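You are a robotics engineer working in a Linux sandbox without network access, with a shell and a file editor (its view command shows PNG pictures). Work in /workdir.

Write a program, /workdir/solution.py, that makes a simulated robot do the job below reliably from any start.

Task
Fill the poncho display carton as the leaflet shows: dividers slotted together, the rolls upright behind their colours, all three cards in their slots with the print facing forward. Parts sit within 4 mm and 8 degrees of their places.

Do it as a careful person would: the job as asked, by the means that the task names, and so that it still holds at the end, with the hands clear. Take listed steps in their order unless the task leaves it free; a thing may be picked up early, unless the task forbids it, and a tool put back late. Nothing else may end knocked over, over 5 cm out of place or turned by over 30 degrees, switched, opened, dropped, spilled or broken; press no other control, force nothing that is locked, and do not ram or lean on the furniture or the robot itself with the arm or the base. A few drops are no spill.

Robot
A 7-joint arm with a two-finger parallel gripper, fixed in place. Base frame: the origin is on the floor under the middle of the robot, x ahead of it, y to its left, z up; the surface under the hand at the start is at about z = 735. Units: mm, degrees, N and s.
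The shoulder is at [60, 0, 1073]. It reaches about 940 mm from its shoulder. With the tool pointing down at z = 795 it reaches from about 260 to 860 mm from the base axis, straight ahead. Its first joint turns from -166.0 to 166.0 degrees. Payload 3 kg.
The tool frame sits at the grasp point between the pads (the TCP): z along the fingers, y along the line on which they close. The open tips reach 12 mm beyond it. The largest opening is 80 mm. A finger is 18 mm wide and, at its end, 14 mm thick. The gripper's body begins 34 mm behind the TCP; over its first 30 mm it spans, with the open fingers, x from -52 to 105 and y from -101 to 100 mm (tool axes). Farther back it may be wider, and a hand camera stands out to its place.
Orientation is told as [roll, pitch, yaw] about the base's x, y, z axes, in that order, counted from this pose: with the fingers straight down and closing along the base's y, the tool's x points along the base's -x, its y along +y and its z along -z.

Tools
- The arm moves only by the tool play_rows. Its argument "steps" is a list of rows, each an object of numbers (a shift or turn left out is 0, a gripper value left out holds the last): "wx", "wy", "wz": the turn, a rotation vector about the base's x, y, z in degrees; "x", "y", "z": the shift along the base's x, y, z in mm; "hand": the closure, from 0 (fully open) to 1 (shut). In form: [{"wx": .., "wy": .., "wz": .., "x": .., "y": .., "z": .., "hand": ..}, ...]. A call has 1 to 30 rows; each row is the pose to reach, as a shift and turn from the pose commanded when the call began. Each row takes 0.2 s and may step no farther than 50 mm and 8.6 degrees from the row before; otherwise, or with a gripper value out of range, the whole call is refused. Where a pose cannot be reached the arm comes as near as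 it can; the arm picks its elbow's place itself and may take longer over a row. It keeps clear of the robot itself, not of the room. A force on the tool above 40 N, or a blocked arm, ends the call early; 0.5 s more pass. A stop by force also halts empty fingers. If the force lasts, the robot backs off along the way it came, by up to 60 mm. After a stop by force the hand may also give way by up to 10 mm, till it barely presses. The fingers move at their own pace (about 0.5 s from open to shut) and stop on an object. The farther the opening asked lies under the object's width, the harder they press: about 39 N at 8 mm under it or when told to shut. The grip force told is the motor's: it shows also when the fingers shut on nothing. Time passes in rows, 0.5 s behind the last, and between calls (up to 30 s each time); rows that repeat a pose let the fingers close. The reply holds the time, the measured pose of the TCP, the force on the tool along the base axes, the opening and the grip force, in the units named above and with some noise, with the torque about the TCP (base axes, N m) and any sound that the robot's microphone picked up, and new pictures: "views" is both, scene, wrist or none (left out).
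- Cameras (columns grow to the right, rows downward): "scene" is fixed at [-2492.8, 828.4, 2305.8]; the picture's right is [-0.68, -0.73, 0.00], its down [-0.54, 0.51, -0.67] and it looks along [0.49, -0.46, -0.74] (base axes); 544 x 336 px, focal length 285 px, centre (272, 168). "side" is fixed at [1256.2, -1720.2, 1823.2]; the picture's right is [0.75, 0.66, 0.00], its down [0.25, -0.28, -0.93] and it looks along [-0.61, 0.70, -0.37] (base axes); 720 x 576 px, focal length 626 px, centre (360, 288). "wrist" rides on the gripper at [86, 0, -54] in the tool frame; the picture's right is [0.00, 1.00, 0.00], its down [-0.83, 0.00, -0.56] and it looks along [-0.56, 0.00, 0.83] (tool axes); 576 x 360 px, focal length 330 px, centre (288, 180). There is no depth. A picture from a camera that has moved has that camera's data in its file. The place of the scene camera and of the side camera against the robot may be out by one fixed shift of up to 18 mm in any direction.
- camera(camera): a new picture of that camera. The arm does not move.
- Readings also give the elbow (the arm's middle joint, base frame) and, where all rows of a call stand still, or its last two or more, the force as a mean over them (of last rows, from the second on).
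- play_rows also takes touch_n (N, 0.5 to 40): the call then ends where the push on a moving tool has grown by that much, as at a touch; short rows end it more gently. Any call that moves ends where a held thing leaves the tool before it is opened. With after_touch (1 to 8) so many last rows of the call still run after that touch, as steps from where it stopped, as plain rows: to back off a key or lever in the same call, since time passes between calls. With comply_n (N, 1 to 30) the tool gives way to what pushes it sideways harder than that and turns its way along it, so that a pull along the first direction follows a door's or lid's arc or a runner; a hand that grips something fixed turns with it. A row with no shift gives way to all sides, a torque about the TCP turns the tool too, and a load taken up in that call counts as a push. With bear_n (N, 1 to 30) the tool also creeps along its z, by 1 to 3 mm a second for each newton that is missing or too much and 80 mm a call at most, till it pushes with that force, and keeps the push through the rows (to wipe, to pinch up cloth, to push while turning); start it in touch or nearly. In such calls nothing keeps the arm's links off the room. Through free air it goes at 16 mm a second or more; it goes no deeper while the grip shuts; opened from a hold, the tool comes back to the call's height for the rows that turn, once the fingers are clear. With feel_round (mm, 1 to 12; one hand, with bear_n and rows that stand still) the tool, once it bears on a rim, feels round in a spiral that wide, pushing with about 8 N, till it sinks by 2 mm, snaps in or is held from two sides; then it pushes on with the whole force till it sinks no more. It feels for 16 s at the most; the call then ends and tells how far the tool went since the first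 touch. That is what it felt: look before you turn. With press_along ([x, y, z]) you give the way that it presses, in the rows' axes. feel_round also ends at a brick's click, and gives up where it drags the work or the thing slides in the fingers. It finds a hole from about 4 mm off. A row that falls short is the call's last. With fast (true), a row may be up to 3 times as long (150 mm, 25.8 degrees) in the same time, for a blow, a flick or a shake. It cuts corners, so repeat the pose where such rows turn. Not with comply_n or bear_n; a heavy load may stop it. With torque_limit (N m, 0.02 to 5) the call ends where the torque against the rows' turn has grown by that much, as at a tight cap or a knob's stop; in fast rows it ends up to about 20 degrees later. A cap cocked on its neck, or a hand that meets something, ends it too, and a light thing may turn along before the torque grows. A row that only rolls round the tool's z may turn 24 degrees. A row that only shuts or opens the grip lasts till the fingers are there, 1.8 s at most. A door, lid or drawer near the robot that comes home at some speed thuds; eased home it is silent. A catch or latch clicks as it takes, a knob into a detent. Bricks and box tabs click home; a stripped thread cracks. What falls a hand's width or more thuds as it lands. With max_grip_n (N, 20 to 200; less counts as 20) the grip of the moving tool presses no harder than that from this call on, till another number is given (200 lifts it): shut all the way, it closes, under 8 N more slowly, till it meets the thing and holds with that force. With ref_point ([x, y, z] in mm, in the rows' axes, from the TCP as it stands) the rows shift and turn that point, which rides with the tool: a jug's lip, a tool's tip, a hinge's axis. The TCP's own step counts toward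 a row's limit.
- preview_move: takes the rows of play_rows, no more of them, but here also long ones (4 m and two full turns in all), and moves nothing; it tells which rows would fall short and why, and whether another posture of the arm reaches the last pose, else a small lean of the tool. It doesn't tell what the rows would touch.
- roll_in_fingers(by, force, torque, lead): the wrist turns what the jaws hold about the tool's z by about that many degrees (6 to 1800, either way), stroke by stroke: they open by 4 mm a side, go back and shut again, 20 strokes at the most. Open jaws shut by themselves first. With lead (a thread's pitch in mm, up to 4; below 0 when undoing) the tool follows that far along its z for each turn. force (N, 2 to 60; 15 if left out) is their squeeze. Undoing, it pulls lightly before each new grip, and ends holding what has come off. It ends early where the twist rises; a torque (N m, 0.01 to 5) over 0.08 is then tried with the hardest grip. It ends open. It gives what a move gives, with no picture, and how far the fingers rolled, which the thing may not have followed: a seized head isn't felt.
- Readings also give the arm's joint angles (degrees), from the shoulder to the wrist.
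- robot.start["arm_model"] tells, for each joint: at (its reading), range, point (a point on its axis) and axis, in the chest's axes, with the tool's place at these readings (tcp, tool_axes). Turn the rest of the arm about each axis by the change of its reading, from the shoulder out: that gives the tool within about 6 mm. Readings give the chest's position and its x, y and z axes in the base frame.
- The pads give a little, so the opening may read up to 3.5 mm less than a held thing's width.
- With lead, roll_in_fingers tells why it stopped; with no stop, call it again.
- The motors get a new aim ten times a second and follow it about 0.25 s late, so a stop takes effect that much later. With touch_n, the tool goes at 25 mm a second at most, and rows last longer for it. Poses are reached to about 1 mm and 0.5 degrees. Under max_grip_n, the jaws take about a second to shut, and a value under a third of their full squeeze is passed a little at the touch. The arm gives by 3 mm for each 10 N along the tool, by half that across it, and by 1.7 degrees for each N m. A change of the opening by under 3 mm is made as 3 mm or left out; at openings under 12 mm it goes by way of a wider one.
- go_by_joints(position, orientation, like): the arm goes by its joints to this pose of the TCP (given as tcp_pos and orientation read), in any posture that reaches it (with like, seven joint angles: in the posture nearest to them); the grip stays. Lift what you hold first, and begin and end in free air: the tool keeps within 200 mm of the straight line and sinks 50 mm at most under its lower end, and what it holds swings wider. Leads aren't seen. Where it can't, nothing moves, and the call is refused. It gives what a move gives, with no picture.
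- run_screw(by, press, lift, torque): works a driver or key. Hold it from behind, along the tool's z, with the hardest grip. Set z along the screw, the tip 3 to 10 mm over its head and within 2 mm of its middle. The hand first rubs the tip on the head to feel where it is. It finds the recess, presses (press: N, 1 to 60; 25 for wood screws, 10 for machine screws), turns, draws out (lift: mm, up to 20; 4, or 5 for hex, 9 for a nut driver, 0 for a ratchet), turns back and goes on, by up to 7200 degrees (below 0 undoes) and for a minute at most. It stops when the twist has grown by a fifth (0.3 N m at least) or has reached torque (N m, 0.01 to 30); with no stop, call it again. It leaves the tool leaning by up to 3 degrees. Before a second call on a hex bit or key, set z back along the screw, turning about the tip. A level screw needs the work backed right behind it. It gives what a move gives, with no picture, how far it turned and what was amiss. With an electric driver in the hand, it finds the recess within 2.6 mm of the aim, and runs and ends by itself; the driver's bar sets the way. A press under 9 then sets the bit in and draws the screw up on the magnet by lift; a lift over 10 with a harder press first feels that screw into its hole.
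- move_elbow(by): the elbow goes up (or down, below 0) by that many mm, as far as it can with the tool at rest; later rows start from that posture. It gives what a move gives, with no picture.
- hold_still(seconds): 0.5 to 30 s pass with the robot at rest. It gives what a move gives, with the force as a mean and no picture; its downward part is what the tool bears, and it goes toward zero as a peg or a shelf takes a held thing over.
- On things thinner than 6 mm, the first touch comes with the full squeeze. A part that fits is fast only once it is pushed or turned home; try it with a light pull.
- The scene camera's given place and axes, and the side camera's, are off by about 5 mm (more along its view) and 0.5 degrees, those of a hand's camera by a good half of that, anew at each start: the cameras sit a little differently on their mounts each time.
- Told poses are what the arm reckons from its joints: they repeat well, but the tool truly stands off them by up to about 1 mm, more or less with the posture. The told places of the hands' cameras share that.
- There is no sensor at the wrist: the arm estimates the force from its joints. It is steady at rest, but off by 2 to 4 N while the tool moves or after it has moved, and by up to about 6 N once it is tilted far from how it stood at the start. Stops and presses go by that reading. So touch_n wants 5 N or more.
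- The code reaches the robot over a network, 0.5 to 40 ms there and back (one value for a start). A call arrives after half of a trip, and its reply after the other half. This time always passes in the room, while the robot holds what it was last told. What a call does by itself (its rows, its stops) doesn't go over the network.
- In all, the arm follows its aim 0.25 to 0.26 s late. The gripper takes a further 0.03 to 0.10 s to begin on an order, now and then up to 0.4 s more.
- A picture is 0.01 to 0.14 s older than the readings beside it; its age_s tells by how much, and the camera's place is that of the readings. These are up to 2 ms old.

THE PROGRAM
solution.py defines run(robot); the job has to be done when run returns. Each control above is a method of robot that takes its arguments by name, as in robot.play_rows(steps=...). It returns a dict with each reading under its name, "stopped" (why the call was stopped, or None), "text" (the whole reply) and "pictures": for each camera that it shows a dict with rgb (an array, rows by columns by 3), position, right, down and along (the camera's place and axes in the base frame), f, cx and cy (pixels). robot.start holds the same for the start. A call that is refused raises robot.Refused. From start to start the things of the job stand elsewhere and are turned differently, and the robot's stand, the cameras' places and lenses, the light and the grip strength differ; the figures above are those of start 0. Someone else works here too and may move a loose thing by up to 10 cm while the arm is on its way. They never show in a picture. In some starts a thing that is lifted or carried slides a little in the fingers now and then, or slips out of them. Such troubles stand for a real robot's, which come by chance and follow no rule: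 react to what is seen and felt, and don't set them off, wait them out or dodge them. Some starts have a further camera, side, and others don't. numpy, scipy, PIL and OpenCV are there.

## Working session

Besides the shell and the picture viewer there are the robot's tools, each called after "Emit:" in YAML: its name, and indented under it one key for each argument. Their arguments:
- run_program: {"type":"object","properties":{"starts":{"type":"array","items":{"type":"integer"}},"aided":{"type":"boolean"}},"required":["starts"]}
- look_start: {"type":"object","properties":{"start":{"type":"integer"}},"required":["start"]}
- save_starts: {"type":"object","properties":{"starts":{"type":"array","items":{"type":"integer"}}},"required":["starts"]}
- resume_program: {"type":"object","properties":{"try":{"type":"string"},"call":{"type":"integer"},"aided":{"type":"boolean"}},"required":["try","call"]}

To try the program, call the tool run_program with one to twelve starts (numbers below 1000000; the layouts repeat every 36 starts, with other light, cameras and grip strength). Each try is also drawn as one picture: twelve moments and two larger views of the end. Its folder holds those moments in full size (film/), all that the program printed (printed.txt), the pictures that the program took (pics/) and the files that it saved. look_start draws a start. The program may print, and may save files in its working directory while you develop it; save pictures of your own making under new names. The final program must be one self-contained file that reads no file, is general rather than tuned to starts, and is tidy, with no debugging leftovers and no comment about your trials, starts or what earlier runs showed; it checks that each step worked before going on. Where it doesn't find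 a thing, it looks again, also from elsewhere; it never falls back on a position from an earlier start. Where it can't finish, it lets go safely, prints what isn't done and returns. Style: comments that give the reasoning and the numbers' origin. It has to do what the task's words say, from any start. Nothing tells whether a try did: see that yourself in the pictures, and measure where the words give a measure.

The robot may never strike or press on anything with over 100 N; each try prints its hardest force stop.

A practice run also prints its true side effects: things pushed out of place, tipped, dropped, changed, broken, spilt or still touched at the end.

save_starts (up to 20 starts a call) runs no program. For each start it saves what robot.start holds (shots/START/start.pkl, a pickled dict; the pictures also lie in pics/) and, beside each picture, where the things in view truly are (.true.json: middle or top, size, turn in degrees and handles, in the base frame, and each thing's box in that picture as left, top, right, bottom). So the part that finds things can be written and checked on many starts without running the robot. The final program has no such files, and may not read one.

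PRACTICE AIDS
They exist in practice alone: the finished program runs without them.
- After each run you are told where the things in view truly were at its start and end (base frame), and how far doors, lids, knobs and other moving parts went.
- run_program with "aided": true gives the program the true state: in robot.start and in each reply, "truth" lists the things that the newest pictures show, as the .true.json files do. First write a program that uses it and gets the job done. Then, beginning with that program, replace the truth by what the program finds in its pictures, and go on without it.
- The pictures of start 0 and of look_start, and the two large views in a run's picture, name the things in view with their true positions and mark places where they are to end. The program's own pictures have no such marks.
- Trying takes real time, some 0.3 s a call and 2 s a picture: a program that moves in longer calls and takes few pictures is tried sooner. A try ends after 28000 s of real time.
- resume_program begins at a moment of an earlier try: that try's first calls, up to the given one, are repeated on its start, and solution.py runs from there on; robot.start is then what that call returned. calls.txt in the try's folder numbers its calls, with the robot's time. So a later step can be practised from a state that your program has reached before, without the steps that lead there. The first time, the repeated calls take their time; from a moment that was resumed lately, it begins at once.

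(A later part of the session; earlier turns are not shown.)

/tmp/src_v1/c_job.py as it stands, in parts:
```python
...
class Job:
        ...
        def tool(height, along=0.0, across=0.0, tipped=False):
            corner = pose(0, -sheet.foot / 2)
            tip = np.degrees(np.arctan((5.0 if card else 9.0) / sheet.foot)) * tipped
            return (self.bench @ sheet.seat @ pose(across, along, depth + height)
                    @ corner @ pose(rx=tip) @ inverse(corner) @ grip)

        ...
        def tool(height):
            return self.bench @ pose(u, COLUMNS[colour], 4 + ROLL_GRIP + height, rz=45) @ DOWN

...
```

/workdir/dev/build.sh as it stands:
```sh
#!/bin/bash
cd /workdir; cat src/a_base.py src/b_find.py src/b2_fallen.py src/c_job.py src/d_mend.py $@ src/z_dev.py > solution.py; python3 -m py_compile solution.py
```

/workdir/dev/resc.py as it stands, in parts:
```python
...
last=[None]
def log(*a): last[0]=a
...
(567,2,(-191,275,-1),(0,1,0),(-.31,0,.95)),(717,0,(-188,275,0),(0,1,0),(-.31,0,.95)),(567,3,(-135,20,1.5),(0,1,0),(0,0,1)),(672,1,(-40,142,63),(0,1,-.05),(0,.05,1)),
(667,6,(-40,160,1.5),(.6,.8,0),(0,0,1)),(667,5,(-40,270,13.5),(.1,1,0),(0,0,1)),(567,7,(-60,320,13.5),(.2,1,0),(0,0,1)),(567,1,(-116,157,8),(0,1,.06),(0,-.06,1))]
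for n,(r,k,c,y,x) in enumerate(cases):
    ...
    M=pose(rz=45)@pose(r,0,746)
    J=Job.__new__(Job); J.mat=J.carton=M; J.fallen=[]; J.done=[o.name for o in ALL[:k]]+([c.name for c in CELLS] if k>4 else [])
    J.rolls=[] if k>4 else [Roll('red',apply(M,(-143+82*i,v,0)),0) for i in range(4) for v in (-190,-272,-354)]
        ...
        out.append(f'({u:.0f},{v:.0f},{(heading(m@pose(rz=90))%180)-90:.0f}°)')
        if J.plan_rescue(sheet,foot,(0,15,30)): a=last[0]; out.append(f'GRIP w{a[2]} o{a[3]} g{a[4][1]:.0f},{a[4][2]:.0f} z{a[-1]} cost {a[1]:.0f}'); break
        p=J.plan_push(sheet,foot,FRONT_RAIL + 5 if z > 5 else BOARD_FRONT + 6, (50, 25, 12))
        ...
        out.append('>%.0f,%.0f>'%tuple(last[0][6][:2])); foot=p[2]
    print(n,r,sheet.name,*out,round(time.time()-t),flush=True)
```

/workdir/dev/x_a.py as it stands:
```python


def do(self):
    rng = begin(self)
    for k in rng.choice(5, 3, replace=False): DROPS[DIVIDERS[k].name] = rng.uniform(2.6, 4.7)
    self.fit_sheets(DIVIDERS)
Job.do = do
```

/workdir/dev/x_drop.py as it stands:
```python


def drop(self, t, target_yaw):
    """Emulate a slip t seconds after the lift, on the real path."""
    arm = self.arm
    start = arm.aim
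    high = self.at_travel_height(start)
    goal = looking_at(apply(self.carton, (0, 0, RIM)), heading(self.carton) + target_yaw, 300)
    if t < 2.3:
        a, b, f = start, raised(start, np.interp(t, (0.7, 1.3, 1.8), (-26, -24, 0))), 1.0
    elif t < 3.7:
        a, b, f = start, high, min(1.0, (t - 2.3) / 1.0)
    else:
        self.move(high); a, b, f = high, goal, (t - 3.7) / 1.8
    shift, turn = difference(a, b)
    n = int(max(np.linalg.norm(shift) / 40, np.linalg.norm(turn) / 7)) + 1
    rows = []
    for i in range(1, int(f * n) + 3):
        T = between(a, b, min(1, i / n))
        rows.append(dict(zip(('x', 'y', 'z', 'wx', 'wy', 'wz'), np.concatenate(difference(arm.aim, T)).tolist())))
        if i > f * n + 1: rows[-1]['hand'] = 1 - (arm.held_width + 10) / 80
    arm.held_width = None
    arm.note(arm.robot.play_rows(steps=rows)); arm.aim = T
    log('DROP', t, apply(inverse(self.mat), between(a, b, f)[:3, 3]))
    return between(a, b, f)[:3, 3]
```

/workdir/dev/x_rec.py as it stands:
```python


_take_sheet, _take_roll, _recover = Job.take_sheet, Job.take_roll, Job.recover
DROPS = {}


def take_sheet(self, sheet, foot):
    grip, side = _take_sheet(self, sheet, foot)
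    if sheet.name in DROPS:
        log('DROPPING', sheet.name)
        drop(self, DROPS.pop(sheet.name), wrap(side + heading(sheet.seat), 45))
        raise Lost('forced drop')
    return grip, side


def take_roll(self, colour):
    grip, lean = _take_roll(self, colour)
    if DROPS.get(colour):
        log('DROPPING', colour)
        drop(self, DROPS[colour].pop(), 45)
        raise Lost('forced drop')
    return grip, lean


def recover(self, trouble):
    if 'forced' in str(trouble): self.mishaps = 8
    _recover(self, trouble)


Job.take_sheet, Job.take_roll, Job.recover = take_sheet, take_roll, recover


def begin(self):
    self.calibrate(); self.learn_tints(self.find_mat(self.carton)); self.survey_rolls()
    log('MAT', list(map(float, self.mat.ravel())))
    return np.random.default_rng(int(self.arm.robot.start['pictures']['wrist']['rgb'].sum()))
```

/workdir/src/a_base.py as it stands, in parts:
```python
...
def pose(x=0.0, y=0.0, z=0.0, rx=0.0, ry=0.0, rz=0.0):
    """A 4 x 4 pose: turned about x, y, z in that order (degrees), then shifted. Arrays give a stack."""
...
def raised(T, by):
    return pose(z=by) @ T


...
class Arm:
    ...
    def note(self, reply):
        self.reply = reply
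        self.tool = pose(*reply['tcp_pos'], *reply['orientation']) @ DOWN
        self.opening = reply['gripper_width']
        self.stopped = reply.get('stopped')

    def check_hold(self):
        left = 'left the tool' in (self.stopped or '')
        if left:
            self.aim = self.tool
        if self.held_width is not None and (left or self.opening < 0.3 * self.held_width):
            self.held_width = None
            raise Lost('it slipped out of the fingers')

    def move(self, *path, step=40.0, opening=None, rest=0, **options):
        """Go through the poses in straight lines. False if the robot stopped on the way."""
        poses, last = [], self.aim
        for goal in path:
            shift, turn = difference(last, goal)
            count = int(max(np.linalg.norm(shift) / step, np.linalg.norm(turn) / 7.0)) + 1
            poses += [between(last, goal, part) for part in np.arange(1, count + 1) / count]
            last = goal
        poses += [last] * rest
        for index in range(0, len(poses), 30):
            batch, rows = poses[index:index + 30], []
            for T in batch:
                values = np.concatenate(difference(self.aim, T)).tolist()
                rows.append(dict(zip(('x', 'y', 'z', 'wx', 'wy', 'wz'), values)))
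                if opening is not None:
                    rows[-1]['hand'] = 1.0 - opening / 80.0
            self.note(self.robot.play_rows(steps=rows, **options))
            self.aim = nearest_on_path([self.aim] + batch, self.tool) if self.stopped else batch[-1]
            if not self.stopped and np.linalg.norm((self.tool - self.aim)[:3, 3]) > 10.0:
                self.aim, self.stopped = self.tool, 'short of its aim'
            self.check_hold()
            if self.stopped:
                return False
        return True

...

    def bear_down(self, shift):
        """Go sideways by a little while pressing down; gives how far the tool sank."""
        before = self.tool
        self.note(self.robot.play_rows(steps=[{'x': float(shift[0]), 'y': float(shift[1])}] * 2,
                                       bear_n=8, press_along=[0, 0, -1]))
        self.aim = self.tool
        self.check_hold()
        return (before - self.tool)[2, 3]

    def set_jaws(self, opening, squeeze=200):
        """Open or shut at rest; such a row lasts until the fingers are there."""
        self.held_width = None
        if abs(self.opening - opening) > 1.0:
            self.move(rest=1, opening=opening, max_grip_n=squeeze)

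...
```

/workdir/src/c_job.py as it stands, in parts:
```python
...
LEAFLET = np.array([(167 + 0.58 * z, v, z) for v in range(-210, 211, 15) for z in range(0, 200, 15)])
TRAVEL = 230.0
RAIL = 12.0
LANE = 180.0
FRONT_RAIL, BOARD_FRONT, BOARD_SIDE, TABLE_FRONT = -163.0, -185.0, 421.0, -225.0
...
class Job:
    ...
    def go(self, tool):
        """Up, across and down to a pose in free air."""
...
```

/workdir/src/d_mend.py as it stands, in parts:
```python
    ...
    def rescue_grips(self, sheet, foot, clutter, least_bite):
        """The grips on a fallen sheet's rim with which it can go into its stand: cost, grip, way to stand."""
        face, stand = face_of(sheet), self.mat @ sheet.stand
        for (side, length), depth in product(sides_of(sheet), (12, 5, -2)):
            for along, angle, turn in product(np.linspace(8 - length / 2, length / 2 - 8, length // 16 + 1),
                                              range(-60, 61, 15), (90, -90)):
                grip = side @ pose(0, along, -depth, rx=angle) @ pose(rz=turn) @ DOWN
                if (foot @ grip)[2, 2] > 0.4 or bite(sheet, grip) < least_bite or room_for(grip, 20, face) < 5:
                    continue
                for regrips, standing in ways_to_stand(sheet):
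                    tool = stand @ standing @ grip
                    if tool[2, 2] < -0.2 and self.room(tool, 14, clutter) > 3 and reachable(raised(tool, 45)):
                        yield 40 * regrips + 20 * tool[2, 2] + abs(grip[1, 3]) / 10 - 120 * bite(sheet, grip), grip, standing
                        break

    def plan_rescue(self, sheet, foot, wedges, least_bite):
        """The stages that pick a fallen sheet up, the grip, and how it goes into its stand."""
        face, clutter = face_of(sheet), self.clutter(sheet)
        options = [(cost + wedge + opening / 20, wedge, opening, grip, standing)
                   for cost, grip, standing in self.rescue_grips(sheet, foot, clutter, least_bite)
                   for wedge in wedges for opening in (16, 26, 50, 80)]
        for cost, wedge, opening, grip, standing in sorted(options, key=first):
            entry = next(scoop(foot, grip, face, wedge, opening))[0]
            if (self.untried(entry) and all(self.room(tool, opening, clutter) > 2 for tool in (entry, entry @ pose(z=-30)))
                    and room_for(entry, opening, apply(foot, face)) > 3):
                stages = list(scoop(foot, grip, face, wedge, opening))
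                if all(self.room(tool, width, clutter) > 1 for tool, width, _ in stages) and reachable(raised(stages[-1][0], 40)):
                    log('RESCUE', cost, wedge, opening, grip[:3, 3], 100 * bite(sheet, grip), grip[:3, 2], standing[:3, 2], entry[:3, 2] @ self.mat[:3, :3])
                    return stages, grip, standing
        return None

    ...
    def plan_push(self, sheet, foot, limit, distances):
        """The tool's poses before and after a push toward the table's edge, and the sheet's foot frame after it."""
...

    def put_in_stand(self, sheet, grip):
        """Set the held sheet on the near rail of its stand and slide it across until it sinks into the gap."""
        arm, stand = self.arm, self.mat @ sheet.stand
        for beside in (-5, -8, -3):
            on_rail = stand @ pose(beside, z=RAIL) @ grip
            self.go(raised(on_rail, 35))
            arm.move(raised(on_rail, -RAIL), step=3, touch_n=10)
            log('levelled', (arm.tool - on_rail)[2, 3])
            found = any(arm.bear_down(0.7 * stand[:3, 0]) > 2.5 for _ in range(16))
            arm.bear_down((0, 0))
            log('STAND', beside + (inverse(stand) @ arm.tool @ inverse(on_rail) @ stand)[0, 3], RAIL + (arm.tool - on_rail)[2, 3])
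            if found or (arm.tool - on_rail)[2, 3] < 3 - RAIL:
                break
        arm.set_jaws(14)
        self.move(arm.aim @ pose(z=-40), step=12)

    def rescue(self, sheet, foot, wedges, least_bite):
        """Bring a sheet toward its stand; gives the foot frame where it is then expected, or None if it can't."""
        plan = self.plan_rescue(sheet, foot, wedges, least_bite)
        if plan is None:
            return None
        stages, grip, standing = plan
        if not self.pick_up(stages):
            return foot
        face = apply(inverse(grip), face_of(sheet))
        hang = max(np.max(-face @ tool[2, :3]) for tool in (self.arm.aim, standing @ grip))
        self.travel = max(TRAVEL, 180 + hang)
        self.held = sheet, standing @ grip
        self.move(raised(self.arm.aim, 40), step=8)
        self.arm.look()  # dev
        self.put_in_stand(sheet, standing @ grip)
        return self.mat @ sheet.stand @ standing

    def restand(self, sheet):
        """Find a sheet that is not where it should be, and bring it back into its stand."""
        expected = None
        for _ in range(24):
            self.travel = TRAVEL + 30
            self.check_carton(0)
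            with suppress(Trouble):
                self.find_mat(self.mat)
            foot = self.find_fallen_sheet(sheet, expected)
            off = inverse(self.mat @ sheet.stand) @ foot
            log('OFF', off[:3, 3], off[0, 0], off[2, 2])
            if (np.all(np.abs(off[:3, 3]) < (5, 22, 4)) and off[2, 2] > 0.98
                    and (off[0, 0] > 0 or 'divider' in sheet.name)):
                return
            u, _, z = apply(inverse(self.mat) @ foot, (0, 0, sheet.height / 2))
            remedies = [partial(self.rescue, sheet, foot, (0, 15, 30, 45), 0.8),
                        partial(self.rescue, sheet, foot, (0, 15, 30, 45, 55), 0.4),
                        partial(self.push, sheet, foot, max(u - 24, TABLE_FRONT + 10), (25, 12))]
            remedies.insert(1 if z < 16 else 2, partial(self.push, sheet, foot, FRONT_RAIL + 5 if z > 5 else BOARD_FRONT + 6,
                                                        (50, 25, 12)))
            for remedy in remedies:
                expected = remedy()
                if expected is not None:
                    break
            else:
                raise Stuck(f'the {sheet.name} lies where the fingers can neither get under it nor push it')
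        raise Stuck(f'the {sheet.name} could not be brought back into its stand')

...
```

View /tmp/m.png

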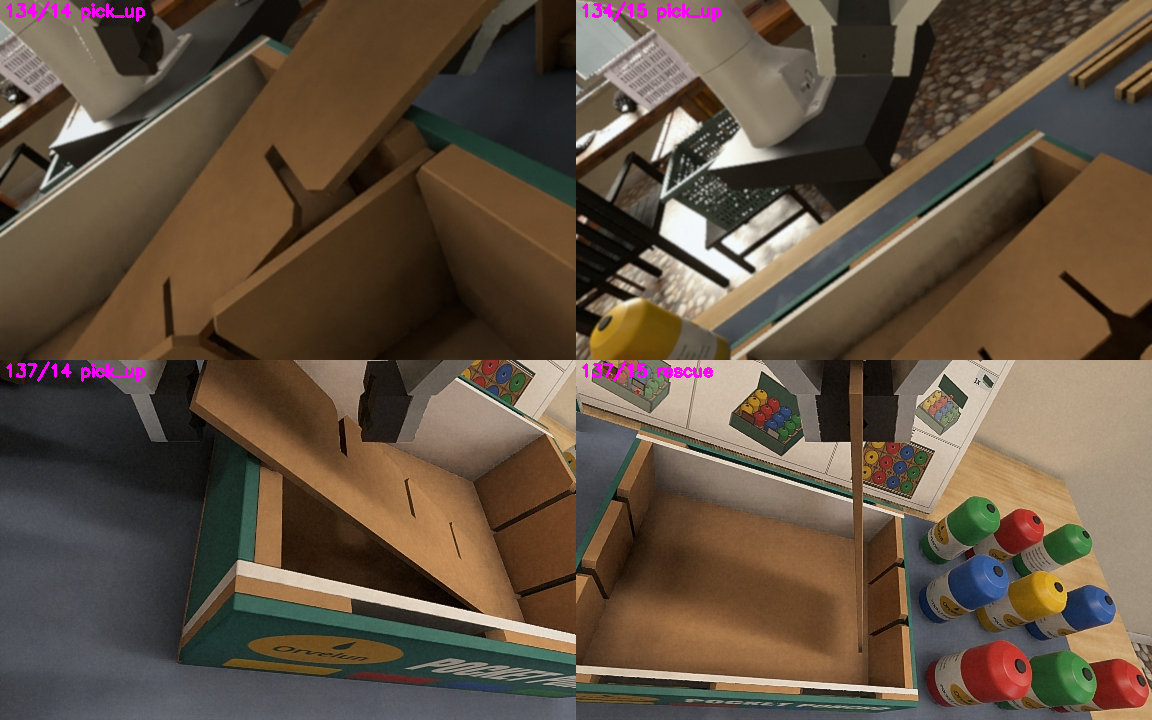

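```bash
cd /workdir; cat > dev/ed.py <<'E'
def sub(f, a, b, n=1):
    s=open(f).read(); assert s.count(a)>=1, (f,a); open(f,'w').write(s.replace(a,b,n))
def between(f, a, b, new):
    s=open(f).read(); i=s.index(a); j=s.index(b,i+1) if b else len(s); open(f,'w').write(s[:i]+new+s[j:])
A,B,B2,C,D='src/a_base.py','src/b_find.py','src/b2_fallen.py','src/c_job.py','src/d_mend.py'
E
python3 - <<'E'
exec(open('dev/ed.py').read())
between(A,"    def bear_down","    def set_jaws",'''    def bear_down(self, shift):
        """Go sideways by a little while pressing down."""
        self.note(self.robot.play_rows(steps=[{'x': float(shift[0]), 'y': float(shift[1])}] * 2,
                                       bear_n=8, press_along=[0, 0, -1]))
        self.aim = self.tool
        self.check_hold()

''')
sub(A,"rows[-1]['hand'] = 1.0 - opening / 80.0","rows[-1]['hand'] = max(0.0, 1.0 - opening / 80.0)")
sub(C,"TRAVEL = 230.0\n","SCOOPS = ((0, 16), (0, 26), (15, 16), (15, 26), (15, 50), (15, 80), (30, 26), (30, 50), (30, 80),\n          (45, 30), (45, 42), (45, 54), (55, 36), (55, 56))\nTRAVEL = 230.0\n")
sub(D,"def plan_rescue(self, sheet, foot, wedges, least_bite)","def plan_rescue(self, sheet, foot, least_bite)")
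sub(D,"for wedge in wedges for opening in (16, 26, 50, 80)]","for wedge, opening in SCOOPS]")
sub(D,"(cost + wedge + opening / 20, wedge","(cost + wedge + opening / 5, wedge")
sub(D,"def rescue(self, sheet, foot, wedges, least_bite)","def rescue(self, sheet, foot, least_bite)")
sub(D,"self.plan_rescue(sheet, foot, wedges, least_bite)","self.plan_rescue(sheet, foot, least_bite)")
sub(D,"(0, 15, 30, 45), 0.8)","0.8)")
sub(D,"(0, 15, 30, 45, 55), 0.4)","0.4)")
sub(D,"abs(grip[1, 3]) / 10 - 120","abs(grip[1, 3]) / 10 + abs(angle) / 4 - 120")
between(D,"    def put_in_stand","    def rescue(",'''    def feel_for_gap(self, across, tall):
        """Slide the held sheet over a rail until it sinks. A tall one would only lean, so it is lifted for each step."""
        arm = self.arm
        for _ in range(20):
            level = arm.tool[2, 3]
            if tall:
                self.move(raised(arm.aim, 4))
            arm.bear_down(0.6 * across)
            if arm.tool[2, 3] < level - 2.5:
                return True
        return False

    def put_in_stand(self, sheet, grip):
        """Set the held sheet on the near rail of its stand and let it find the gap from there."""
        arm, stand = self.arm, self.mat @ sheet.stand
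        for beside in (-5, -8, -3):
            on_rail = stand @ pose(beside, z=RAIL) @ grip
            self.go(raised(on_rail, 35))
            arm.move(raised(on_rail, -RAIL), step=3, touch_n=10)
            log('levelled', (arm.tool - on_rail)[2, 3])
            found = self.feel_for_gap(stand[:3, 0], grip[2, 3] > 75)
            arm.bear_down((0, 0))
            log('STAND', beside + (arm.tool - on_rail)[:3, 3] @ stand[:3, 0], RAIL + (arm.tool - on_rail)[2, 3])
            if found or (arm.tool - on_rail)[2, 3] < 3 - RAIL:
                break
        arm.set_jaws(14)
        self.move(arm.aim @ pose(z=-40), step=12)

''')
E
python3 - <<'E'
s=open('/workdir/dev/resc.py').read()
i=s.index("        if J.plan_rescue"); j=s.index("    print(n,r")
s=s[:i]+'''        def grip(b):
            if J.plan_rescue(sheet,foot,b): a=last[0]; out.append(f'GRIP w{a[2]} o{a[3]} g{a[4][1]:.0f},{a[4][2]:.0f} b{a[5]:.0f} z{a[-1]} cost {a[1]:.0f}'); return True
        if grip(.8): break
        if z>=16 and grip(.4): break
        p=J.plan_push(sheet,foot,FRONT_RAIL + 5 if z > 5 else BOARD_FRONT + 6, (50, 25, 12))
        if p is None and grip(.4): break
        if p is None: out.append('RISK'); p=J.plan_push(sheet,foot,max(u - 24, TABLE_FRONT + 10), (25, 12))
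        if p is None: out.append('STUCK'); break
        out.append('>%.0f,%.0f>'%tuple(last[0][6][:2])); foot=p[2]
'''+s[j:]
s=s.replace("J.fallen=[];","J.fallen=[]; J.tried=[];")
s=s.replace("(567,1,(-116,157,8),(0,1,.06),(0,-.06,1))]","(567,1,(-116,157,8),(0,1,.06),(0,-.06,1)),\n(567,1,(-11,35,41),(0,.95,.31),(0,-.31,.95)),(617,1,(-86,231,22),(0,1,0),(.8,0,-.6)),(667,2,(-50,290,27),(0,1,0),(-.6,0,.8)),(667,0,(-128,280,30),(0,1,0),(.83,0,-.55)),(567,1,(-16,9,37),(0,.96,.29),(0,-.29,.96))]")
open('/workdir/dev/resc.py','w').write(s)
E
(timeout 560 python3 dev/resc.py 14 15 16 17 18 9 0 2 > /tmp/r1.txt 2>&1 &  timeout 560 python3 dev/resc.py 5 4 3 6 7 8 10 12 > /tmp/r2.txt 2>&1; wait); cat /tmp/r1.txt /tmp/r2.txt
```

```text
0 567 back long divider (-143,273,0°) >-15,-55> (-144,227,6°) >-15,-55> (-144,183,13°) >-26,-15> (-153,171,20°) >-12,-12> (-156,163,23°) >6,21> (-155,174,24°) GRIP w45 o30 g102,58 b47 z[ 0.7  -0.07 -0.71] cost -5 21
2 667 right short divider (-88,144,-77°) >-56,-0> (-136,138,-72°) >-29,-8> (-160,131,-73°) GRIP w45 o42 g-72,35 b86 z[ 0.63 -0.33 -0.71] cost -6 6
9 672 front long divider (-40,142,0°) GRIP w30 o80 g-8,44 b100 z[ 0.84 -0.25 -0.49] cost -89 2
14 567 front long divider (-11,35,0°) GRIP w45 o42 g102,44 b93 z[ 0.61 -0.12 -0.78] cost -57 2
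15 617 front long divider (-86,231,0°) GRIP w30 o50 g-55,44 b100 z[-0.12 -0.   -0.99] cost -94 1
16 667 left short divider (-50,290,0°) GRIP w45 o42 g65,8 b93 z[ 0.14 -0.61 -0.78] cost -21 1
17 667 back long divider (-128,280,-0°) GRIP w45 o42 g98,48 b93 z[ 0.39 -0.61 -0.69] cost -51 4
18 567 front long divider (-16,9,0°) GRIP w55 o56 g106,35 b86 z[ 0.41 -0.15 -0.9 ] cost -30 3
3 617 left short divider (-96,184,-34°) >-55,15> (-134,198,-50°) >-22,-22> (-154,185,-53°) >5,-20> (-155,177,-57°) RISK >-22,-22> (-175,165,-62°) GRIP w0 o16 g-69,51 b81 z[ 0.95 -0.29  0.08] cost -90 15
4 717 left short divider (-171,75,-30°) >-16,59> (-167,110,-46°) >-21,21> (-174,122,-56°) GRIP w15 o26 g-69,44 b93 z[ 0.87 -0.42 -0.26] cost -94 6
5 717 middle short divider (-55,275,0°) >-55,0> (-95,269,15°) >-53,-14> (-135,252,29°) >-39,-39> (-147,224,46°) >-21,-21> (-154,212,56°) >-14,-53> (-150,180,73°) GRIP w55 o36 g72,35 b82 z[ 0.55 -0.17 -0.82] cost -9 14
6 567 left short divider (-191,275,0°) RISK >-29,-8> (-203,265,9°) GRIP w55 o56 g54,51 b82 z[ 0.79 -0.03 -0.61] cost -42 8
7 717 back long divider (-188,275,0°) RISK >-30,-0> (-201,272,8°) GRIP w55 o36 g87,51 b82 z[ 0.79  0.1  -0.6 ] cost -47 9
8 567 middle short divider (-135,20,0°) >-43,-43> (-149,-11,16°) >-48,-28> (-167,-34,34°) >-21,-21> (-173,-48,43°) >-15,-26> (-175,-64,51°) GRIP w0 o16 g69,58 b41 z[0.63 0.78 0.  ] cost -59 15
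10 667 ONE SIZE card (-40,160,-37°) >-55,0> (-90,159,-36°) >-55,0> (-140,158,-34°) >-30,0> (-165,157,-33°) >-15,9> (-175,163,-33°) RISK >-26,15> (-193,178,-40°) RISK >-22,22> (-210,196,-41°) GRIP w30 o26 g-18,54 b93 z[ 0.78 -0.39 -0.5 ] cost -90 15
12 567 NEW card (-60,320,-11°) >-48,-28> (-104,296,-14°) >-39,-39> (-143,271,-28°) >-8,-30> (-152,251,-39°) >-5,-19> (-155,239,-38°) GRIP w55 o36 g-18,68 b48 z[ 0.53 -0.23 -0.82] cost -9 12
```

```bash
cd /workdir; dev/build.sh dev/x_drop.py dev/x_rec.py dev/x_a.py; cp -r src /tmp/src_v9
```

```text
(no output)
```

Emit:
run_program:
  starts: [128,130,131,132,133,134,135,136]
  aided: true

```text
start 128: the program ran to its end; ended at 2078 s after 797 calls; force stops 0; side effects: poncho cross0 is still touched; picture: runs/028_start128/film.png
truly, at the start (base frame, mm): long divider middle [60.0, 590.0, 774.0], turned -45.0 degrees; long divider middle [91.0, 621.0, 774.0], turned -45.0 degrees; short divider middle [121.0, 651.0, 774.0], turned -45.0 degrees; short divider middle [151.0, 682.0, 774.0], turned -45.0 degrees; short divider middle [182.0, 712.0, 774.0], turned -45.0 degrees; yellow poncho roll middle [511.0, 141.0, 796.0], turned 24.0 degrees; yellow poncho roll middle [571.0, 328.0, 796.0], turned -51.0 degrees; yellow poncho roll middle [397.0, 270.0, 796.0], turned -70.0 degrees; red poncho roll middle [571.0, 212.0, 796.0], turned -35.0 degrees; red poncho roll middle [629.0, 386.0, 796.0], turned -50.0 degrees; red poncho roll middle [455.0, 328.0, 796.0], turned -69.0 degrees; blue poncho roll middle [641.0, 273.0, 796.0], turned 58.0 degrees; blue poncho roll middle [455.0, 212.0, 796.0], turned -53.0 degrees; blue poncho roll middle [513.0, 386.0, 796.0], turned -68.0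 degrees; green poncho roll middle [687.0, 328.0, 796.0], turned -33.0 degrees; green poncho roll middle [513.0, 270.0, 796.0], turned -52.0 degrees
truly, at the end (base frame, mm): long divider middle [392.0, 527.0, 778.0], turned -47.0 degrees; long divider middle [355.0, 490.0, 778.0], turned 133.0 degrees; short divider middle [297.0, 371.0, 789.0], turned -45.0 degrees; short divider middle [153.0, 683.0, 774.0], turned -45.0 degrees; short divider middle [183.0, 713.0, 774.0], turned -45.0 degrees; yellow poncho roll middle [511.0, 141.0, 796.0], turned 24.0 degrees; yellow poncho roll middle [572.0, 328.0, 796.0], turned -51.0 degrees; yellow poncho roll middle [398.0, 271.0, 796.0], turned -70.0 degrees; red poncho roll middle [572.0, 212.0, 796.0], turned -35.0 degrees; red poncho roll middle [630.0, 386.0, 796.0], turned -50.0 degrees; red poncho roll middle [456.0, 329.0, 796.0], turned -69.0 degrees; blue poncho roll middle [641.0, 273.0, 796.0], turned 58.0 degrees; blue poncho roll middle [456.0, 213.0, 796.0], turned -53.0 degrees; blue poncho roll middle [514.0, 387.0, 796.0], turned -68.0 degrees; green poncho roll middle [688.0, 328.0, 796.0], turned -33.0 degrees; green poncho roll middle [514.0, 271.0, 796.0], turned -52.0 degrees
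ble(f'the {sheet.name} does not go into its slot')
<run_path>.Trouble: the left short divider does not go into its slot

start 130: the program ran to its end; ended at 4264 s after 1999 calls; force stops 1, the hardest at 40 N; side effects: none; picture: runs/028_start130/film.png
truly, at the start (base frame, mm): long divider middle [95.0, 626.0, 774.0], turned -45.0 degrees; long divider middle [126.0, 656.0, 774.0], turned -45.0 degrees; short divider middle [156.0, 687.0, 774.0], turned -45.0 degrees; short divider middle [187.0, 717.0, 774.0], turned -45.0 degrees; short divider middle [217.0, 747.0, 774.0], turned -45.0 degrees; yellow poncho roll middle [549.0, 189.0, 796.0], turned -36.0 degrees; yellow poncho roll middle [607.0, 363.0, 796.0], turned -51.0 degrees; yellow poncho roll middle [428.0, 317.0, 796.0], turned 11.0 degrees; red poncho roll middle [607.0, 247.0, 796.0], turned -35.0 degrees; red poncho roll middle [646.0, 416.0, 796.0], turned -139.0 degrees; red poncho roll middle [491.0, 363.0, 796.0], turned -69.0 degrees; blue poncho roll middle [665.0, 305.0, 796.0], turned -34.0 degrees; blue poncho roll middle [491.0, 247.0, 796.0], turned -53.0 degrees; blue poncho roll middle [549.0, 421.0, 796.0], turned -68.0 degrees; green poncho roll middle [723.0, 363.0, 796.0], turned -33.0 degrees; green poncho roll middle [538.0, 301.0, 796.0], turned -112.0 degrees
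truly, at the end (base frame, mm): long divider middle [418.0, 560.0, 778.0], turned -45.0 degrees; long divider middle [381.0, 522.0, 778.0], turned -45.0 degrees; short divider middle [361.0, 578.0, 778.0], turned 45.0 degrees; short divider middle [399.0, 541.0, 778.0], turned -135.0 degrees; short divider middle [218.0, 750.0, 823.0], turned -135.0 degrees; yellow poncho roll middle [549.0, 190.0, 796.0], turned -36.0 degrees; yellow poncho roll middle [607.0, 364.0, 796.0], turned -51.0 degrees; yellow poncho roll middle [428.0, 318.0, 796.0], turned 11.0 degrees; red poncho roll middle [607.0, 248.0, 796.0], turned -35.0 degrees; red poncho roll middle [646.0, 417.0, 796.0], turned -139.0 degrees; red poncho roll middle [491.0, 364.0, 796.0], turned -69.0 degrees; blue poncho roll middle [665.0, 306.0, 796.0], turned -34.0 degrees; blue poncho roll middle [491.0, 248.0, 796.0], turned -53.0 degrees; blue poncho roll middle [549.0, 422.0, 796.0], turned -68.0 degrees; green poncho roll middle [723.0, 364.0, 796.0], turned -33.0 degrees; green poncho roll middle [538.0, 301.0, 796.0], turned -112.0 degrees
not be brought back into its stand')
<run_path>.Stuck: the right short divider could not be brought back into its stand

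start 131: the program ran to its end; ended at 1906 s after 708 calls; force stops 1, the hardest at 40 N; side effects: none; picture: runs/028_start131/film.png
truly, at the start (base frame, mm): long divider middle [-11.0, 590.0, 774.0], turned -45.0 degrees; long divider middle [20.0, 621.0, 774.0], turned -45.0 degrees; short divider middle [50.0, 651.0, 774.0], turned -45.0 degrees; short divider middle [81.0, 682.0, 774.0], turned -45.0 degrees; short divider middle [111.0, 712.0, 774.0], turned -45.0 degrees; yellow poncho roll middle [450.0, 148.0, 796.0], turned 34.0 degrees; yellow poncho roll middle [501.0, 328.0, 796.0], turned -51.0 degrees; yellow poncho roll middle [327.0, 270.0, 796.0], turned -70.0 degrees; red poncho roll middle [501.0, 212.0, 796.0], turned -35.0 degrees; red poncho roll middle [559.0, 386.0, 796.0], turned -50.0 degrees; red poncho roll middle [385.0, 328.0, 796.0], turned -69.0 degrees; blue poncho roll middle [559.0, 270.0, 796.0], turned -34.0 degrees; blue poncho roll middle [385.0, 212.0, 796.0], turned -53.0 degrees; blue poncho roll middle [443.0, 386.0, 796.0], turned -68.0 degrees; green poncho roll middle [617.0, 328.0, 796.0], turned -33.0 degrees; green poncho roll middle [443.0, 270.0, 796.0], turned -52.0 degrees
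truly, at the end (base frame, mm): long divider middle [311.0, 522.0, 778.0], turned -45.0 degrees; long divider middle [274.0, 484.0, 778.0], turned -45.0 degrees; short divider middle [255.0, 540.0, 778.0], turned -135.0 degrees; short divider middle [293.0, 503.0, 778.0], turned -135.0 degrees; short divider middle [329.0, 465.0, 778.0], turned -135.0 degrees; yellow poncho roll middle [450.0, 148.0, 796.0], turned 34.0 degrees; yellow poncho roll middle [501.0, 328.0, 796.0], turned -51.0 degrees; yellow poncho roll middle [327.0, 270.0, 796.0], turned -70.0 degrees; red poncho roll middle [501.0, 212.0, 796.0], turned -35.0 degrees; red poncho roll middle [558.0, 386.0, 796.0], turned -50.0 degrees; red poncho roll middle [385.0, 328.0, 796.0], turned -69.0 degrees; blue poncho roll middle [559.0, 270.0, 796.0], turned -34.0 degrees; blue poncho roll middle [385.0, 212.0, 796.0], turned -53.0 degrees; blue poncho roll middle [442.0, 386.0, 796.0], turned -68.0 degrees; green poncho roll middle [617.0, 328.0, 796.0], turned -33.0 degrees; green poncho roll middle [443.0, 270.0, 796.0], turned -52.0 degrees

start 132: the program ran to its end; ended at 3618 s after 1889 calls; force stops 0; side effects: none; picture: runs/028_start132/film.png
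truly, at the start (base frame, mm): long divider middle [95.0, 626.0, 774.0], turned -45.0 degrees; long divider middle [126.0, 656.0, 774.0], turned -45.0 degrees; short divider middle [156.0, 687.0, 774.0], turned -45.0 degrees; short divider middle [187.0, 717.0, 774.0], turned -45.0 degrees; short divider middle [217.0, 747.0, 774.0], turned -45.0 degrees; yellow poncho roll middle [549.0, 189.0, 796.0], turned -36.0 degrees; yellow poncho roll middle [607.0, 363.0, 796.0], turned -51.0 degrees; yellow poncho roll middle [433.0, 305.0, 796.0], turned -70.0 degrees; red poncho roll middle [607.0, 247.0, 796.0], turned -35.0 degrees; red poncho roll middle [665.0, 421.0, 796.0], turned -50.0 degrees; red poncho roll middle [491.0, 363.0, 796.0], turned -69.0 degrees; blue poncho roll middle [665.0, 305.0, 796.0], turned -34.0 degrees; blue poncho roll middle [491.0, 247.0, 796.0], turned -53.0 degrees; blue poncho roll middle [534.0, 426.0, 796.0], turned 10.0 degrees; green poncho roll middle [723.0, 363.0, 796.0], turned -33.0 degrees; green poncho roll middle [549.0, 305.0, 796.0], turned -52.0 degrees
truly, at the end (base frame, mm): long divider middle [419.0, 558.0, 778.0], turned -45.0 degrees; long divider middle [382.0, 520.0, 778.0], turned -45.0 degrees; short divider middle [363.0, 576.0, 778.0], turned -134.0 degrees; short divider middle [400.0, 539.0, 778.0], turned -135.0 degrees; short divider middle [218.0, 748.0, 823.0], turned -135.0 degrees; yellow poncho roll middle [549.0, 190.0, 796.0], turned -36.0 degrees; yellow poncho roll middle [606.0, 364.0, 796.0], turned -51.0 degrees; yellow poncho roll middle [432.0, 306.0, 796.0], turned -70.0 degrees; red poncho roll middle [607.0, 248.0, 796.0], turned -35.0 degrees; red poncho roll middle [664.0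, 422.0, 796.0], turned -50.0 degrees; red poncho roll middle [490.0, 364.0, 796.0], turned -69.0 degrees; blue poncho roll middle [664.0, 306.0, 796.0], turned -34.0 degrees; blue poncho roll middle [491.0, 248.0, 796.0], turned -53.0 degrees; blue poncho roll middle [533.0, 427.0, 796.0], turned 10.0 degrees; green poncho roll middle [722.0, 364.0, 796.0], turned -33.0 degrees; green poncho roll middle [548.0, 306.0, 796.0], turned -52.0 degrees
not be brought back into its stand')
<run_path>.Stuck: the right short divider could not be brought back into its stand

start 133: the program ran to its end; ended at 4379 s after 1652 calls; force stops 1, the hardest at 40 N; side effects: poncho cross1 is still touched; picture: runs/028_start133/film.png
truly, at the start (base frame, mm): long divider middle [202.0, 590.0, 774.0], turned -45.0 degrees; long divider middle [232.0, 621.0, 774.0], turned -45.0 degrees; short divider middle [262.0, 651.0, 774.0], turned -45.0 degrees; short divider middle [293.0, 682.0, 774.0], turned -45.0 degrees; short divider middle [323.0, 712.0, 774.0], turned -45.0 degrees; yellow poncho roll middle [655.0, 154.0, 796.0], turned -36.0 degrees; yellow poncho roll middle [713.0, 328.0, 796.0], turned -51.0 degrees; yellow poncho roll middle [540.0, 288.0, 796.0], turned -52.0 degrees; red poncho roll middle [713.0, 212.0, 796.0], turned -35.0 degrees; red poncho roll middle [771.0, 386.0, 796.0], turned -50.0 degrees; red poncho roll middle [597.0, 328.0, 796.0], turned -69.0 degrees; blue poncho roll middle [771.0, 270.0, 796.0], turned -34.0 degrees; blue poncho roll middle [597.0, 212.0, 796.0], turned -53.0 degrees; blue poncho roll middle [655.0, 386.0, 796.0], turned -68.0 degrees; green poncho roll middle [829.0, 328.0, 796.0],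 turned -33.0 degrees; green poncho roll middle [655.0, 270.0, 796.0], turned -52.0 degrees
truly, at the end (base frame, mm): long divider middle [509.0, 508.0, 778.0], turned -42.0 degrees; long divider middle [474.0, 469.0, 778.0], turned -42.0 degrees; short divider middle [452.0, 524.0, 778.0], turned -132.0 degrees; short divider middle [243.0, 631.0, 1046.0], turned 177.0 degrees; short divider middle [296.0, 684.0, 774.0], turned -42.0 degrees; yellow poncho roll middle [658.0, 145.0, 796.0], turned -33.0 degrees; yellow poncho roll middle [706.0, 322.0, 796.0], turned -48.0 degrees; yellow poncho roll middle [535.0, 273.0, 796.0], turned -49.0 degrees; red poncho roll middle [712.0, 206.0, 796.0], turned -32.0 degrees; red poncho roll middle [761.0, 383.0, 796.0], turned -47.0 degrees; red poncho roll middle [590.0, 316.0, 796.0], turned -66.0 degrees; blue poncho roll middle [767.0, 267.0, 796.0], turned -31.0 degrees; blue poncho roll middle [596.0, 200.0, 796.0], turned -50.0 degrees; blue poncho roll middle [645.0, 377.0, 796.0], turned -65.0 degrees; green poncho roll middle [822.0, 328.0, 796.0], turned -30.0 degrees; green poncho roll middle [651.0, 261.0, 796.0], turned -49.0 degrees
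n.py", line 788, in go
    raise Trouble(f'the arm was {arm.stopped}')
<run_path>.Trouble: the arm was short of its aim

start 134: the program ran to its end; ended at 2228 s after 792 calls; force stops 1, the hardest at 40 N; side effects: none; picture: runs/028_start134/film.png
truly, at the start (base frame, mm): long divider middle [95.0, 484.0, 774.0], turned -45.0 degrees; long divider middle [126.0, 515.0, 774.0], turned -45.0 degrees; short divider middle [156.0, 545.0, 774.0], turned -45.0 degrees; short divider middle [187.0, 576.0, 774.0], turned -45.0 degrees; short divider middle [217.0, 606.0, 774.0], turned -45.0 degrees; yellow poncho roll middle [549.0, 48.0, 796.0], turned -36.0 degrees; yellow poncho roll middle [607.0, 222.0, 796.0], turned -51.0 degrees; yellow poncho roll middle [433.0, 164.0, 796.0], turned -70.0 degrees; red poncho roll middle [607.0, 106.0, 796.0], turned -35.0 degrees; red poncho roll middle [681.0, 281.0, 796.0], turned -52.0 degrees; red poncho roll middle [491.0, 222.0, 796.0], turned -69.0 degrees; blue poncho roll middle [665.0, 164.0, 796.0], turned -34.0 degrees; blue poncho roll middle [491.0, 106.0, 796.0], turned -53.0 degrees; blue poncho roll middle [549.0, 280.0, 796.0], turned -68.0 degrees; green poncho roll middle [723.0, 222.0, 796.0], turned -33.0 degrees; green poncho roll middle [549.0, 164.0, 796.0], turned -52.0 degrees
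truly, at the end (base frame, mm): long divider middle [421.0, 415.0, 778.0], turned -44.0 degrees; long divider middle [384.0, 377.0, 778.0], turned -44.0 degrees; short divider middle [365.0, 433.0, 778.0], turned -134.0 degrees; short divider middle [145.0, 398.0, 747.0], turned -2.0 degrees; short divider middle [216.0, 606.0, 774.0], turned -45.0 degrees; yellow poncho roll middle [549.0, 48.0, 796.0], turned -36.0 degrees; yellow poncho roll middle [607.0, 222.0, 796.0], turned -51.0 degrees; yellow poncho roll middle [433.0, 164.0, 796.0], turned -70.0 degrees; red poncho roll middle [607.0, 106.0, 796.0], turned -35.0 degrees; red poncho roll middle [681.0, 281.0, 796.0], turned -52.0 degrees; red poncho roll middle [491.0, 222.0, 796.0], turned -69.0 degrees; blue poncho roll middle [665.0, 164.0, 796.0], turned -34.0 degrees; blue poncho roll middle [491.0, 106.0, 796.0], turned -53.0 degrees; blue poncho roll middle [549.0, 280.0, 796.0], turned -68.0 degrees; green poncho roll middle [723.0, 222.0, 796.0], turned -33.0 degrees; green poncho roll middle [549.0, 164.0, 796.0], turned -52.0 degrees
n.py", line 788, in go
    raise Trouble(f'the arm was {arm.stopped}')
<run_path>.Trouble: the arm was short of its aim

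start 135: the program ran to its end; ended at 1059 s after 297 calls; force stops 0; side effects: none; picture: runs/028_start135/film.png
truly, at the start (base frame, mm): long divider middle [95.0, 555.0, 774.0], turned -45.0 degrees; long divider middle [126.0, 585.0, 774.0], turned -45.0 degrees; short divider middle [156.0, 616.0, 774.0], turned -45.0 degrees; short divider middle [187.0, 646.0, 774.0], turned -45.0 degrees; short divider middle [217.0, 677.0, 774.0], turned -45.0 degrees; yellow poncho roll middle [549.0, 119.0, 796.0], turned -36.0 degrees; yellow poncho roll middle [607.0, 293.0, 796.0], turned -51.0 degrees; yellow poncho roll middle [433.0, 235.0, 796.0], turned -70.0 degrees; red poncho roll middle [607.0, 177.0, 796.0], turned -35.0 degrees; red poncho roll middle [665.0, 351.0, 796.0], turned -50.0 degrees; red poncho roll middle [491.0, 293.0, 796.0], turned -69.0 degrees; blue poncho roll middle [665.0, 235.0, 796.0], turned -34.0 degrees; blue poncho roll middle [491.0, 177.0, 796.0], turned -53.0 degrees; blue poncho roll middle [549.0, 351.0, 796.0], turned -68.0 degrees; green poncho roll middle [723.0, 293.0, 796.0], turned -33.0 degrees; green poncho roll middle [549.0, 235.0, 796.0], turned -52.0 degrees
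truly, at the end (base frame, mm): long divider middle [338.0, 484.0, 792.0], turned -47.0 degrees; long divider middle [126.0, 585.0, 774.0], turned -45.0 degrees; short divider middle [156.0, 616.0, 774.0], turned -45.0 degrees; short divider middle [187.0, 646.0, 774.0], turned -45.0 degrees; short divider middle [217.0, 677.0, 774.0], turned -45.0 degrees; yellow poncho roll middle [549.0, 119.0, 796.0], turned -36.0 degrees; yellow poncho roll middle [607.0, 293.0, 796.0], turned -51.0 degrees; yellow poncho roll middle [433.0, 235.0, 796.0], turned -70.0 degrees; red poncho roll middle [607.0, 177.0, 796.0], turned -35.0 degrees; red poncho roll middle [665.0, 351.0, 796.0], turned -50.0 degrees; red poncho roll middle [491.0, 293.0, 796.0], turned -69.0 degrees; blue poncho roll middle [665.0, 235.0, 796.0], turned -34.0 degrees; blue poncho roll middle [491.0, 177.0, 796.0], turned -53.0 degrees; blue poncho roll middle [549.0, 351.0, 796.0], turned -68.0 degrees; green poncho roll middle [723.0, 293.0, 796.0], turned -33.0 degrees; green poncho roll middle [549.0, 235.0, 796.0], turned -52.0 degrees
d_fallen_sheet
    raise Stuck(f'the {sheet.name} was not found')
<run_path>.Stuck: the back long divider was not found

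start 136: the program ran to its end; ended at 3136 s after 1076 calls; force stops 0; side effects: none; picture: runs/028_start136/film.png
truly, at the start (base frame, mm): long divider middle [95.0, 484.0, 774.0], turned -45.0 degrees; long divider middle [126.0, 515.0, 774.0], turned -45.0 degrees; short divider middle [156.0, 545.0, 774.0], turned -45.0 degrees; short divider middle [187.0, 576.0, 774.0], turned -45.0 degrees; short divider middle [217.0, 606.0, 774.0], turned -45.0 degrees; yellow poncho roll middle [549.0, 48.0, 796.0], turned -36.0 degrees; yellow poncho roll middle [607.0, 222.0, 796.0], turned -51.0 degrees; yellow poncho roll middle [433.0, 164.0, 796.0], turned -70.0 degrees; red poncho roll middle [607.0, 106.0, 796.0], turned -35.0 degrees; red poncho roll middle [665.0, 280.0, 796.0], turned -50.0 degrees; red poncho roll middle [491.0, 222.0, 796.0], turned -69.0 degrees; blue poncho roll middle [665.0, 164.0, 796.0], turned -34.0 degrees; blue poncho roll middle [491.0, 106.0, 796.0], turned -53.0 degrees; blue poncho roll middle [549.0, 280.0, 796.0], turned -68.0 degrees; green poncho roll middle [743.0, 214.0, 796.0], turned 66.0 degrees; green poncho roll middle [549.0, 164.0, 796.0], turned -52.0 degrees
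truly, at the end (base frame, mm): long divider middle [424.0, 418.0, 778.0], turned -45.0 degrees; long divider middle [386.0, 380.0, 778.0], turned -45.0 degrees; short divider middle [367.0, 436.0, 778.0], turned -135.0 degrees; short divider middle [404.0, 399.0, 778.0], turned -135.0 degrees; short divider middle [184.0, 383.0, 747.0], turned -111.0 degrees; yellow poncho roll middle [549.0, 49.0, 796.0], turned -37.0 degrees; yellow poncho roll middle [609.0, 222.0, 796.0], turned -52.0 degrees; yellow poncho roll middle [434.0, 165.0, 796.0], turned -71.0 degrees; red poncho roll middle [608.0, 106.0, 796.0], turned -36.0 degrees; red poncho roll middle [667.0, 279.0, 796.0], turned -51.0 degrees; red poncho roll middle [493.0, 223.0, 796.0], turned -70.0 degrees; blue poncho roll middle [666.0, 163.0, 796.0], turned -35.0 degrees; blue poncho roll middle [492.0, 107.0, 796.0], turned -54.0 degrees; blue poncho roll middle [551.0, 280.0, 796.0], turned -69.0 degrees; green poncho roll middle [745.0, 213.0, 796.0], turned 66.0 degrees; green poncho roll middle [550.0, 164.0, 796.0], turned -53.0 degrees
n.py", line 788, in go
    raise Trouble(f'the arm was {arm.stopped}')
<run_path>.Trouble: the arm was short of its aim
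```

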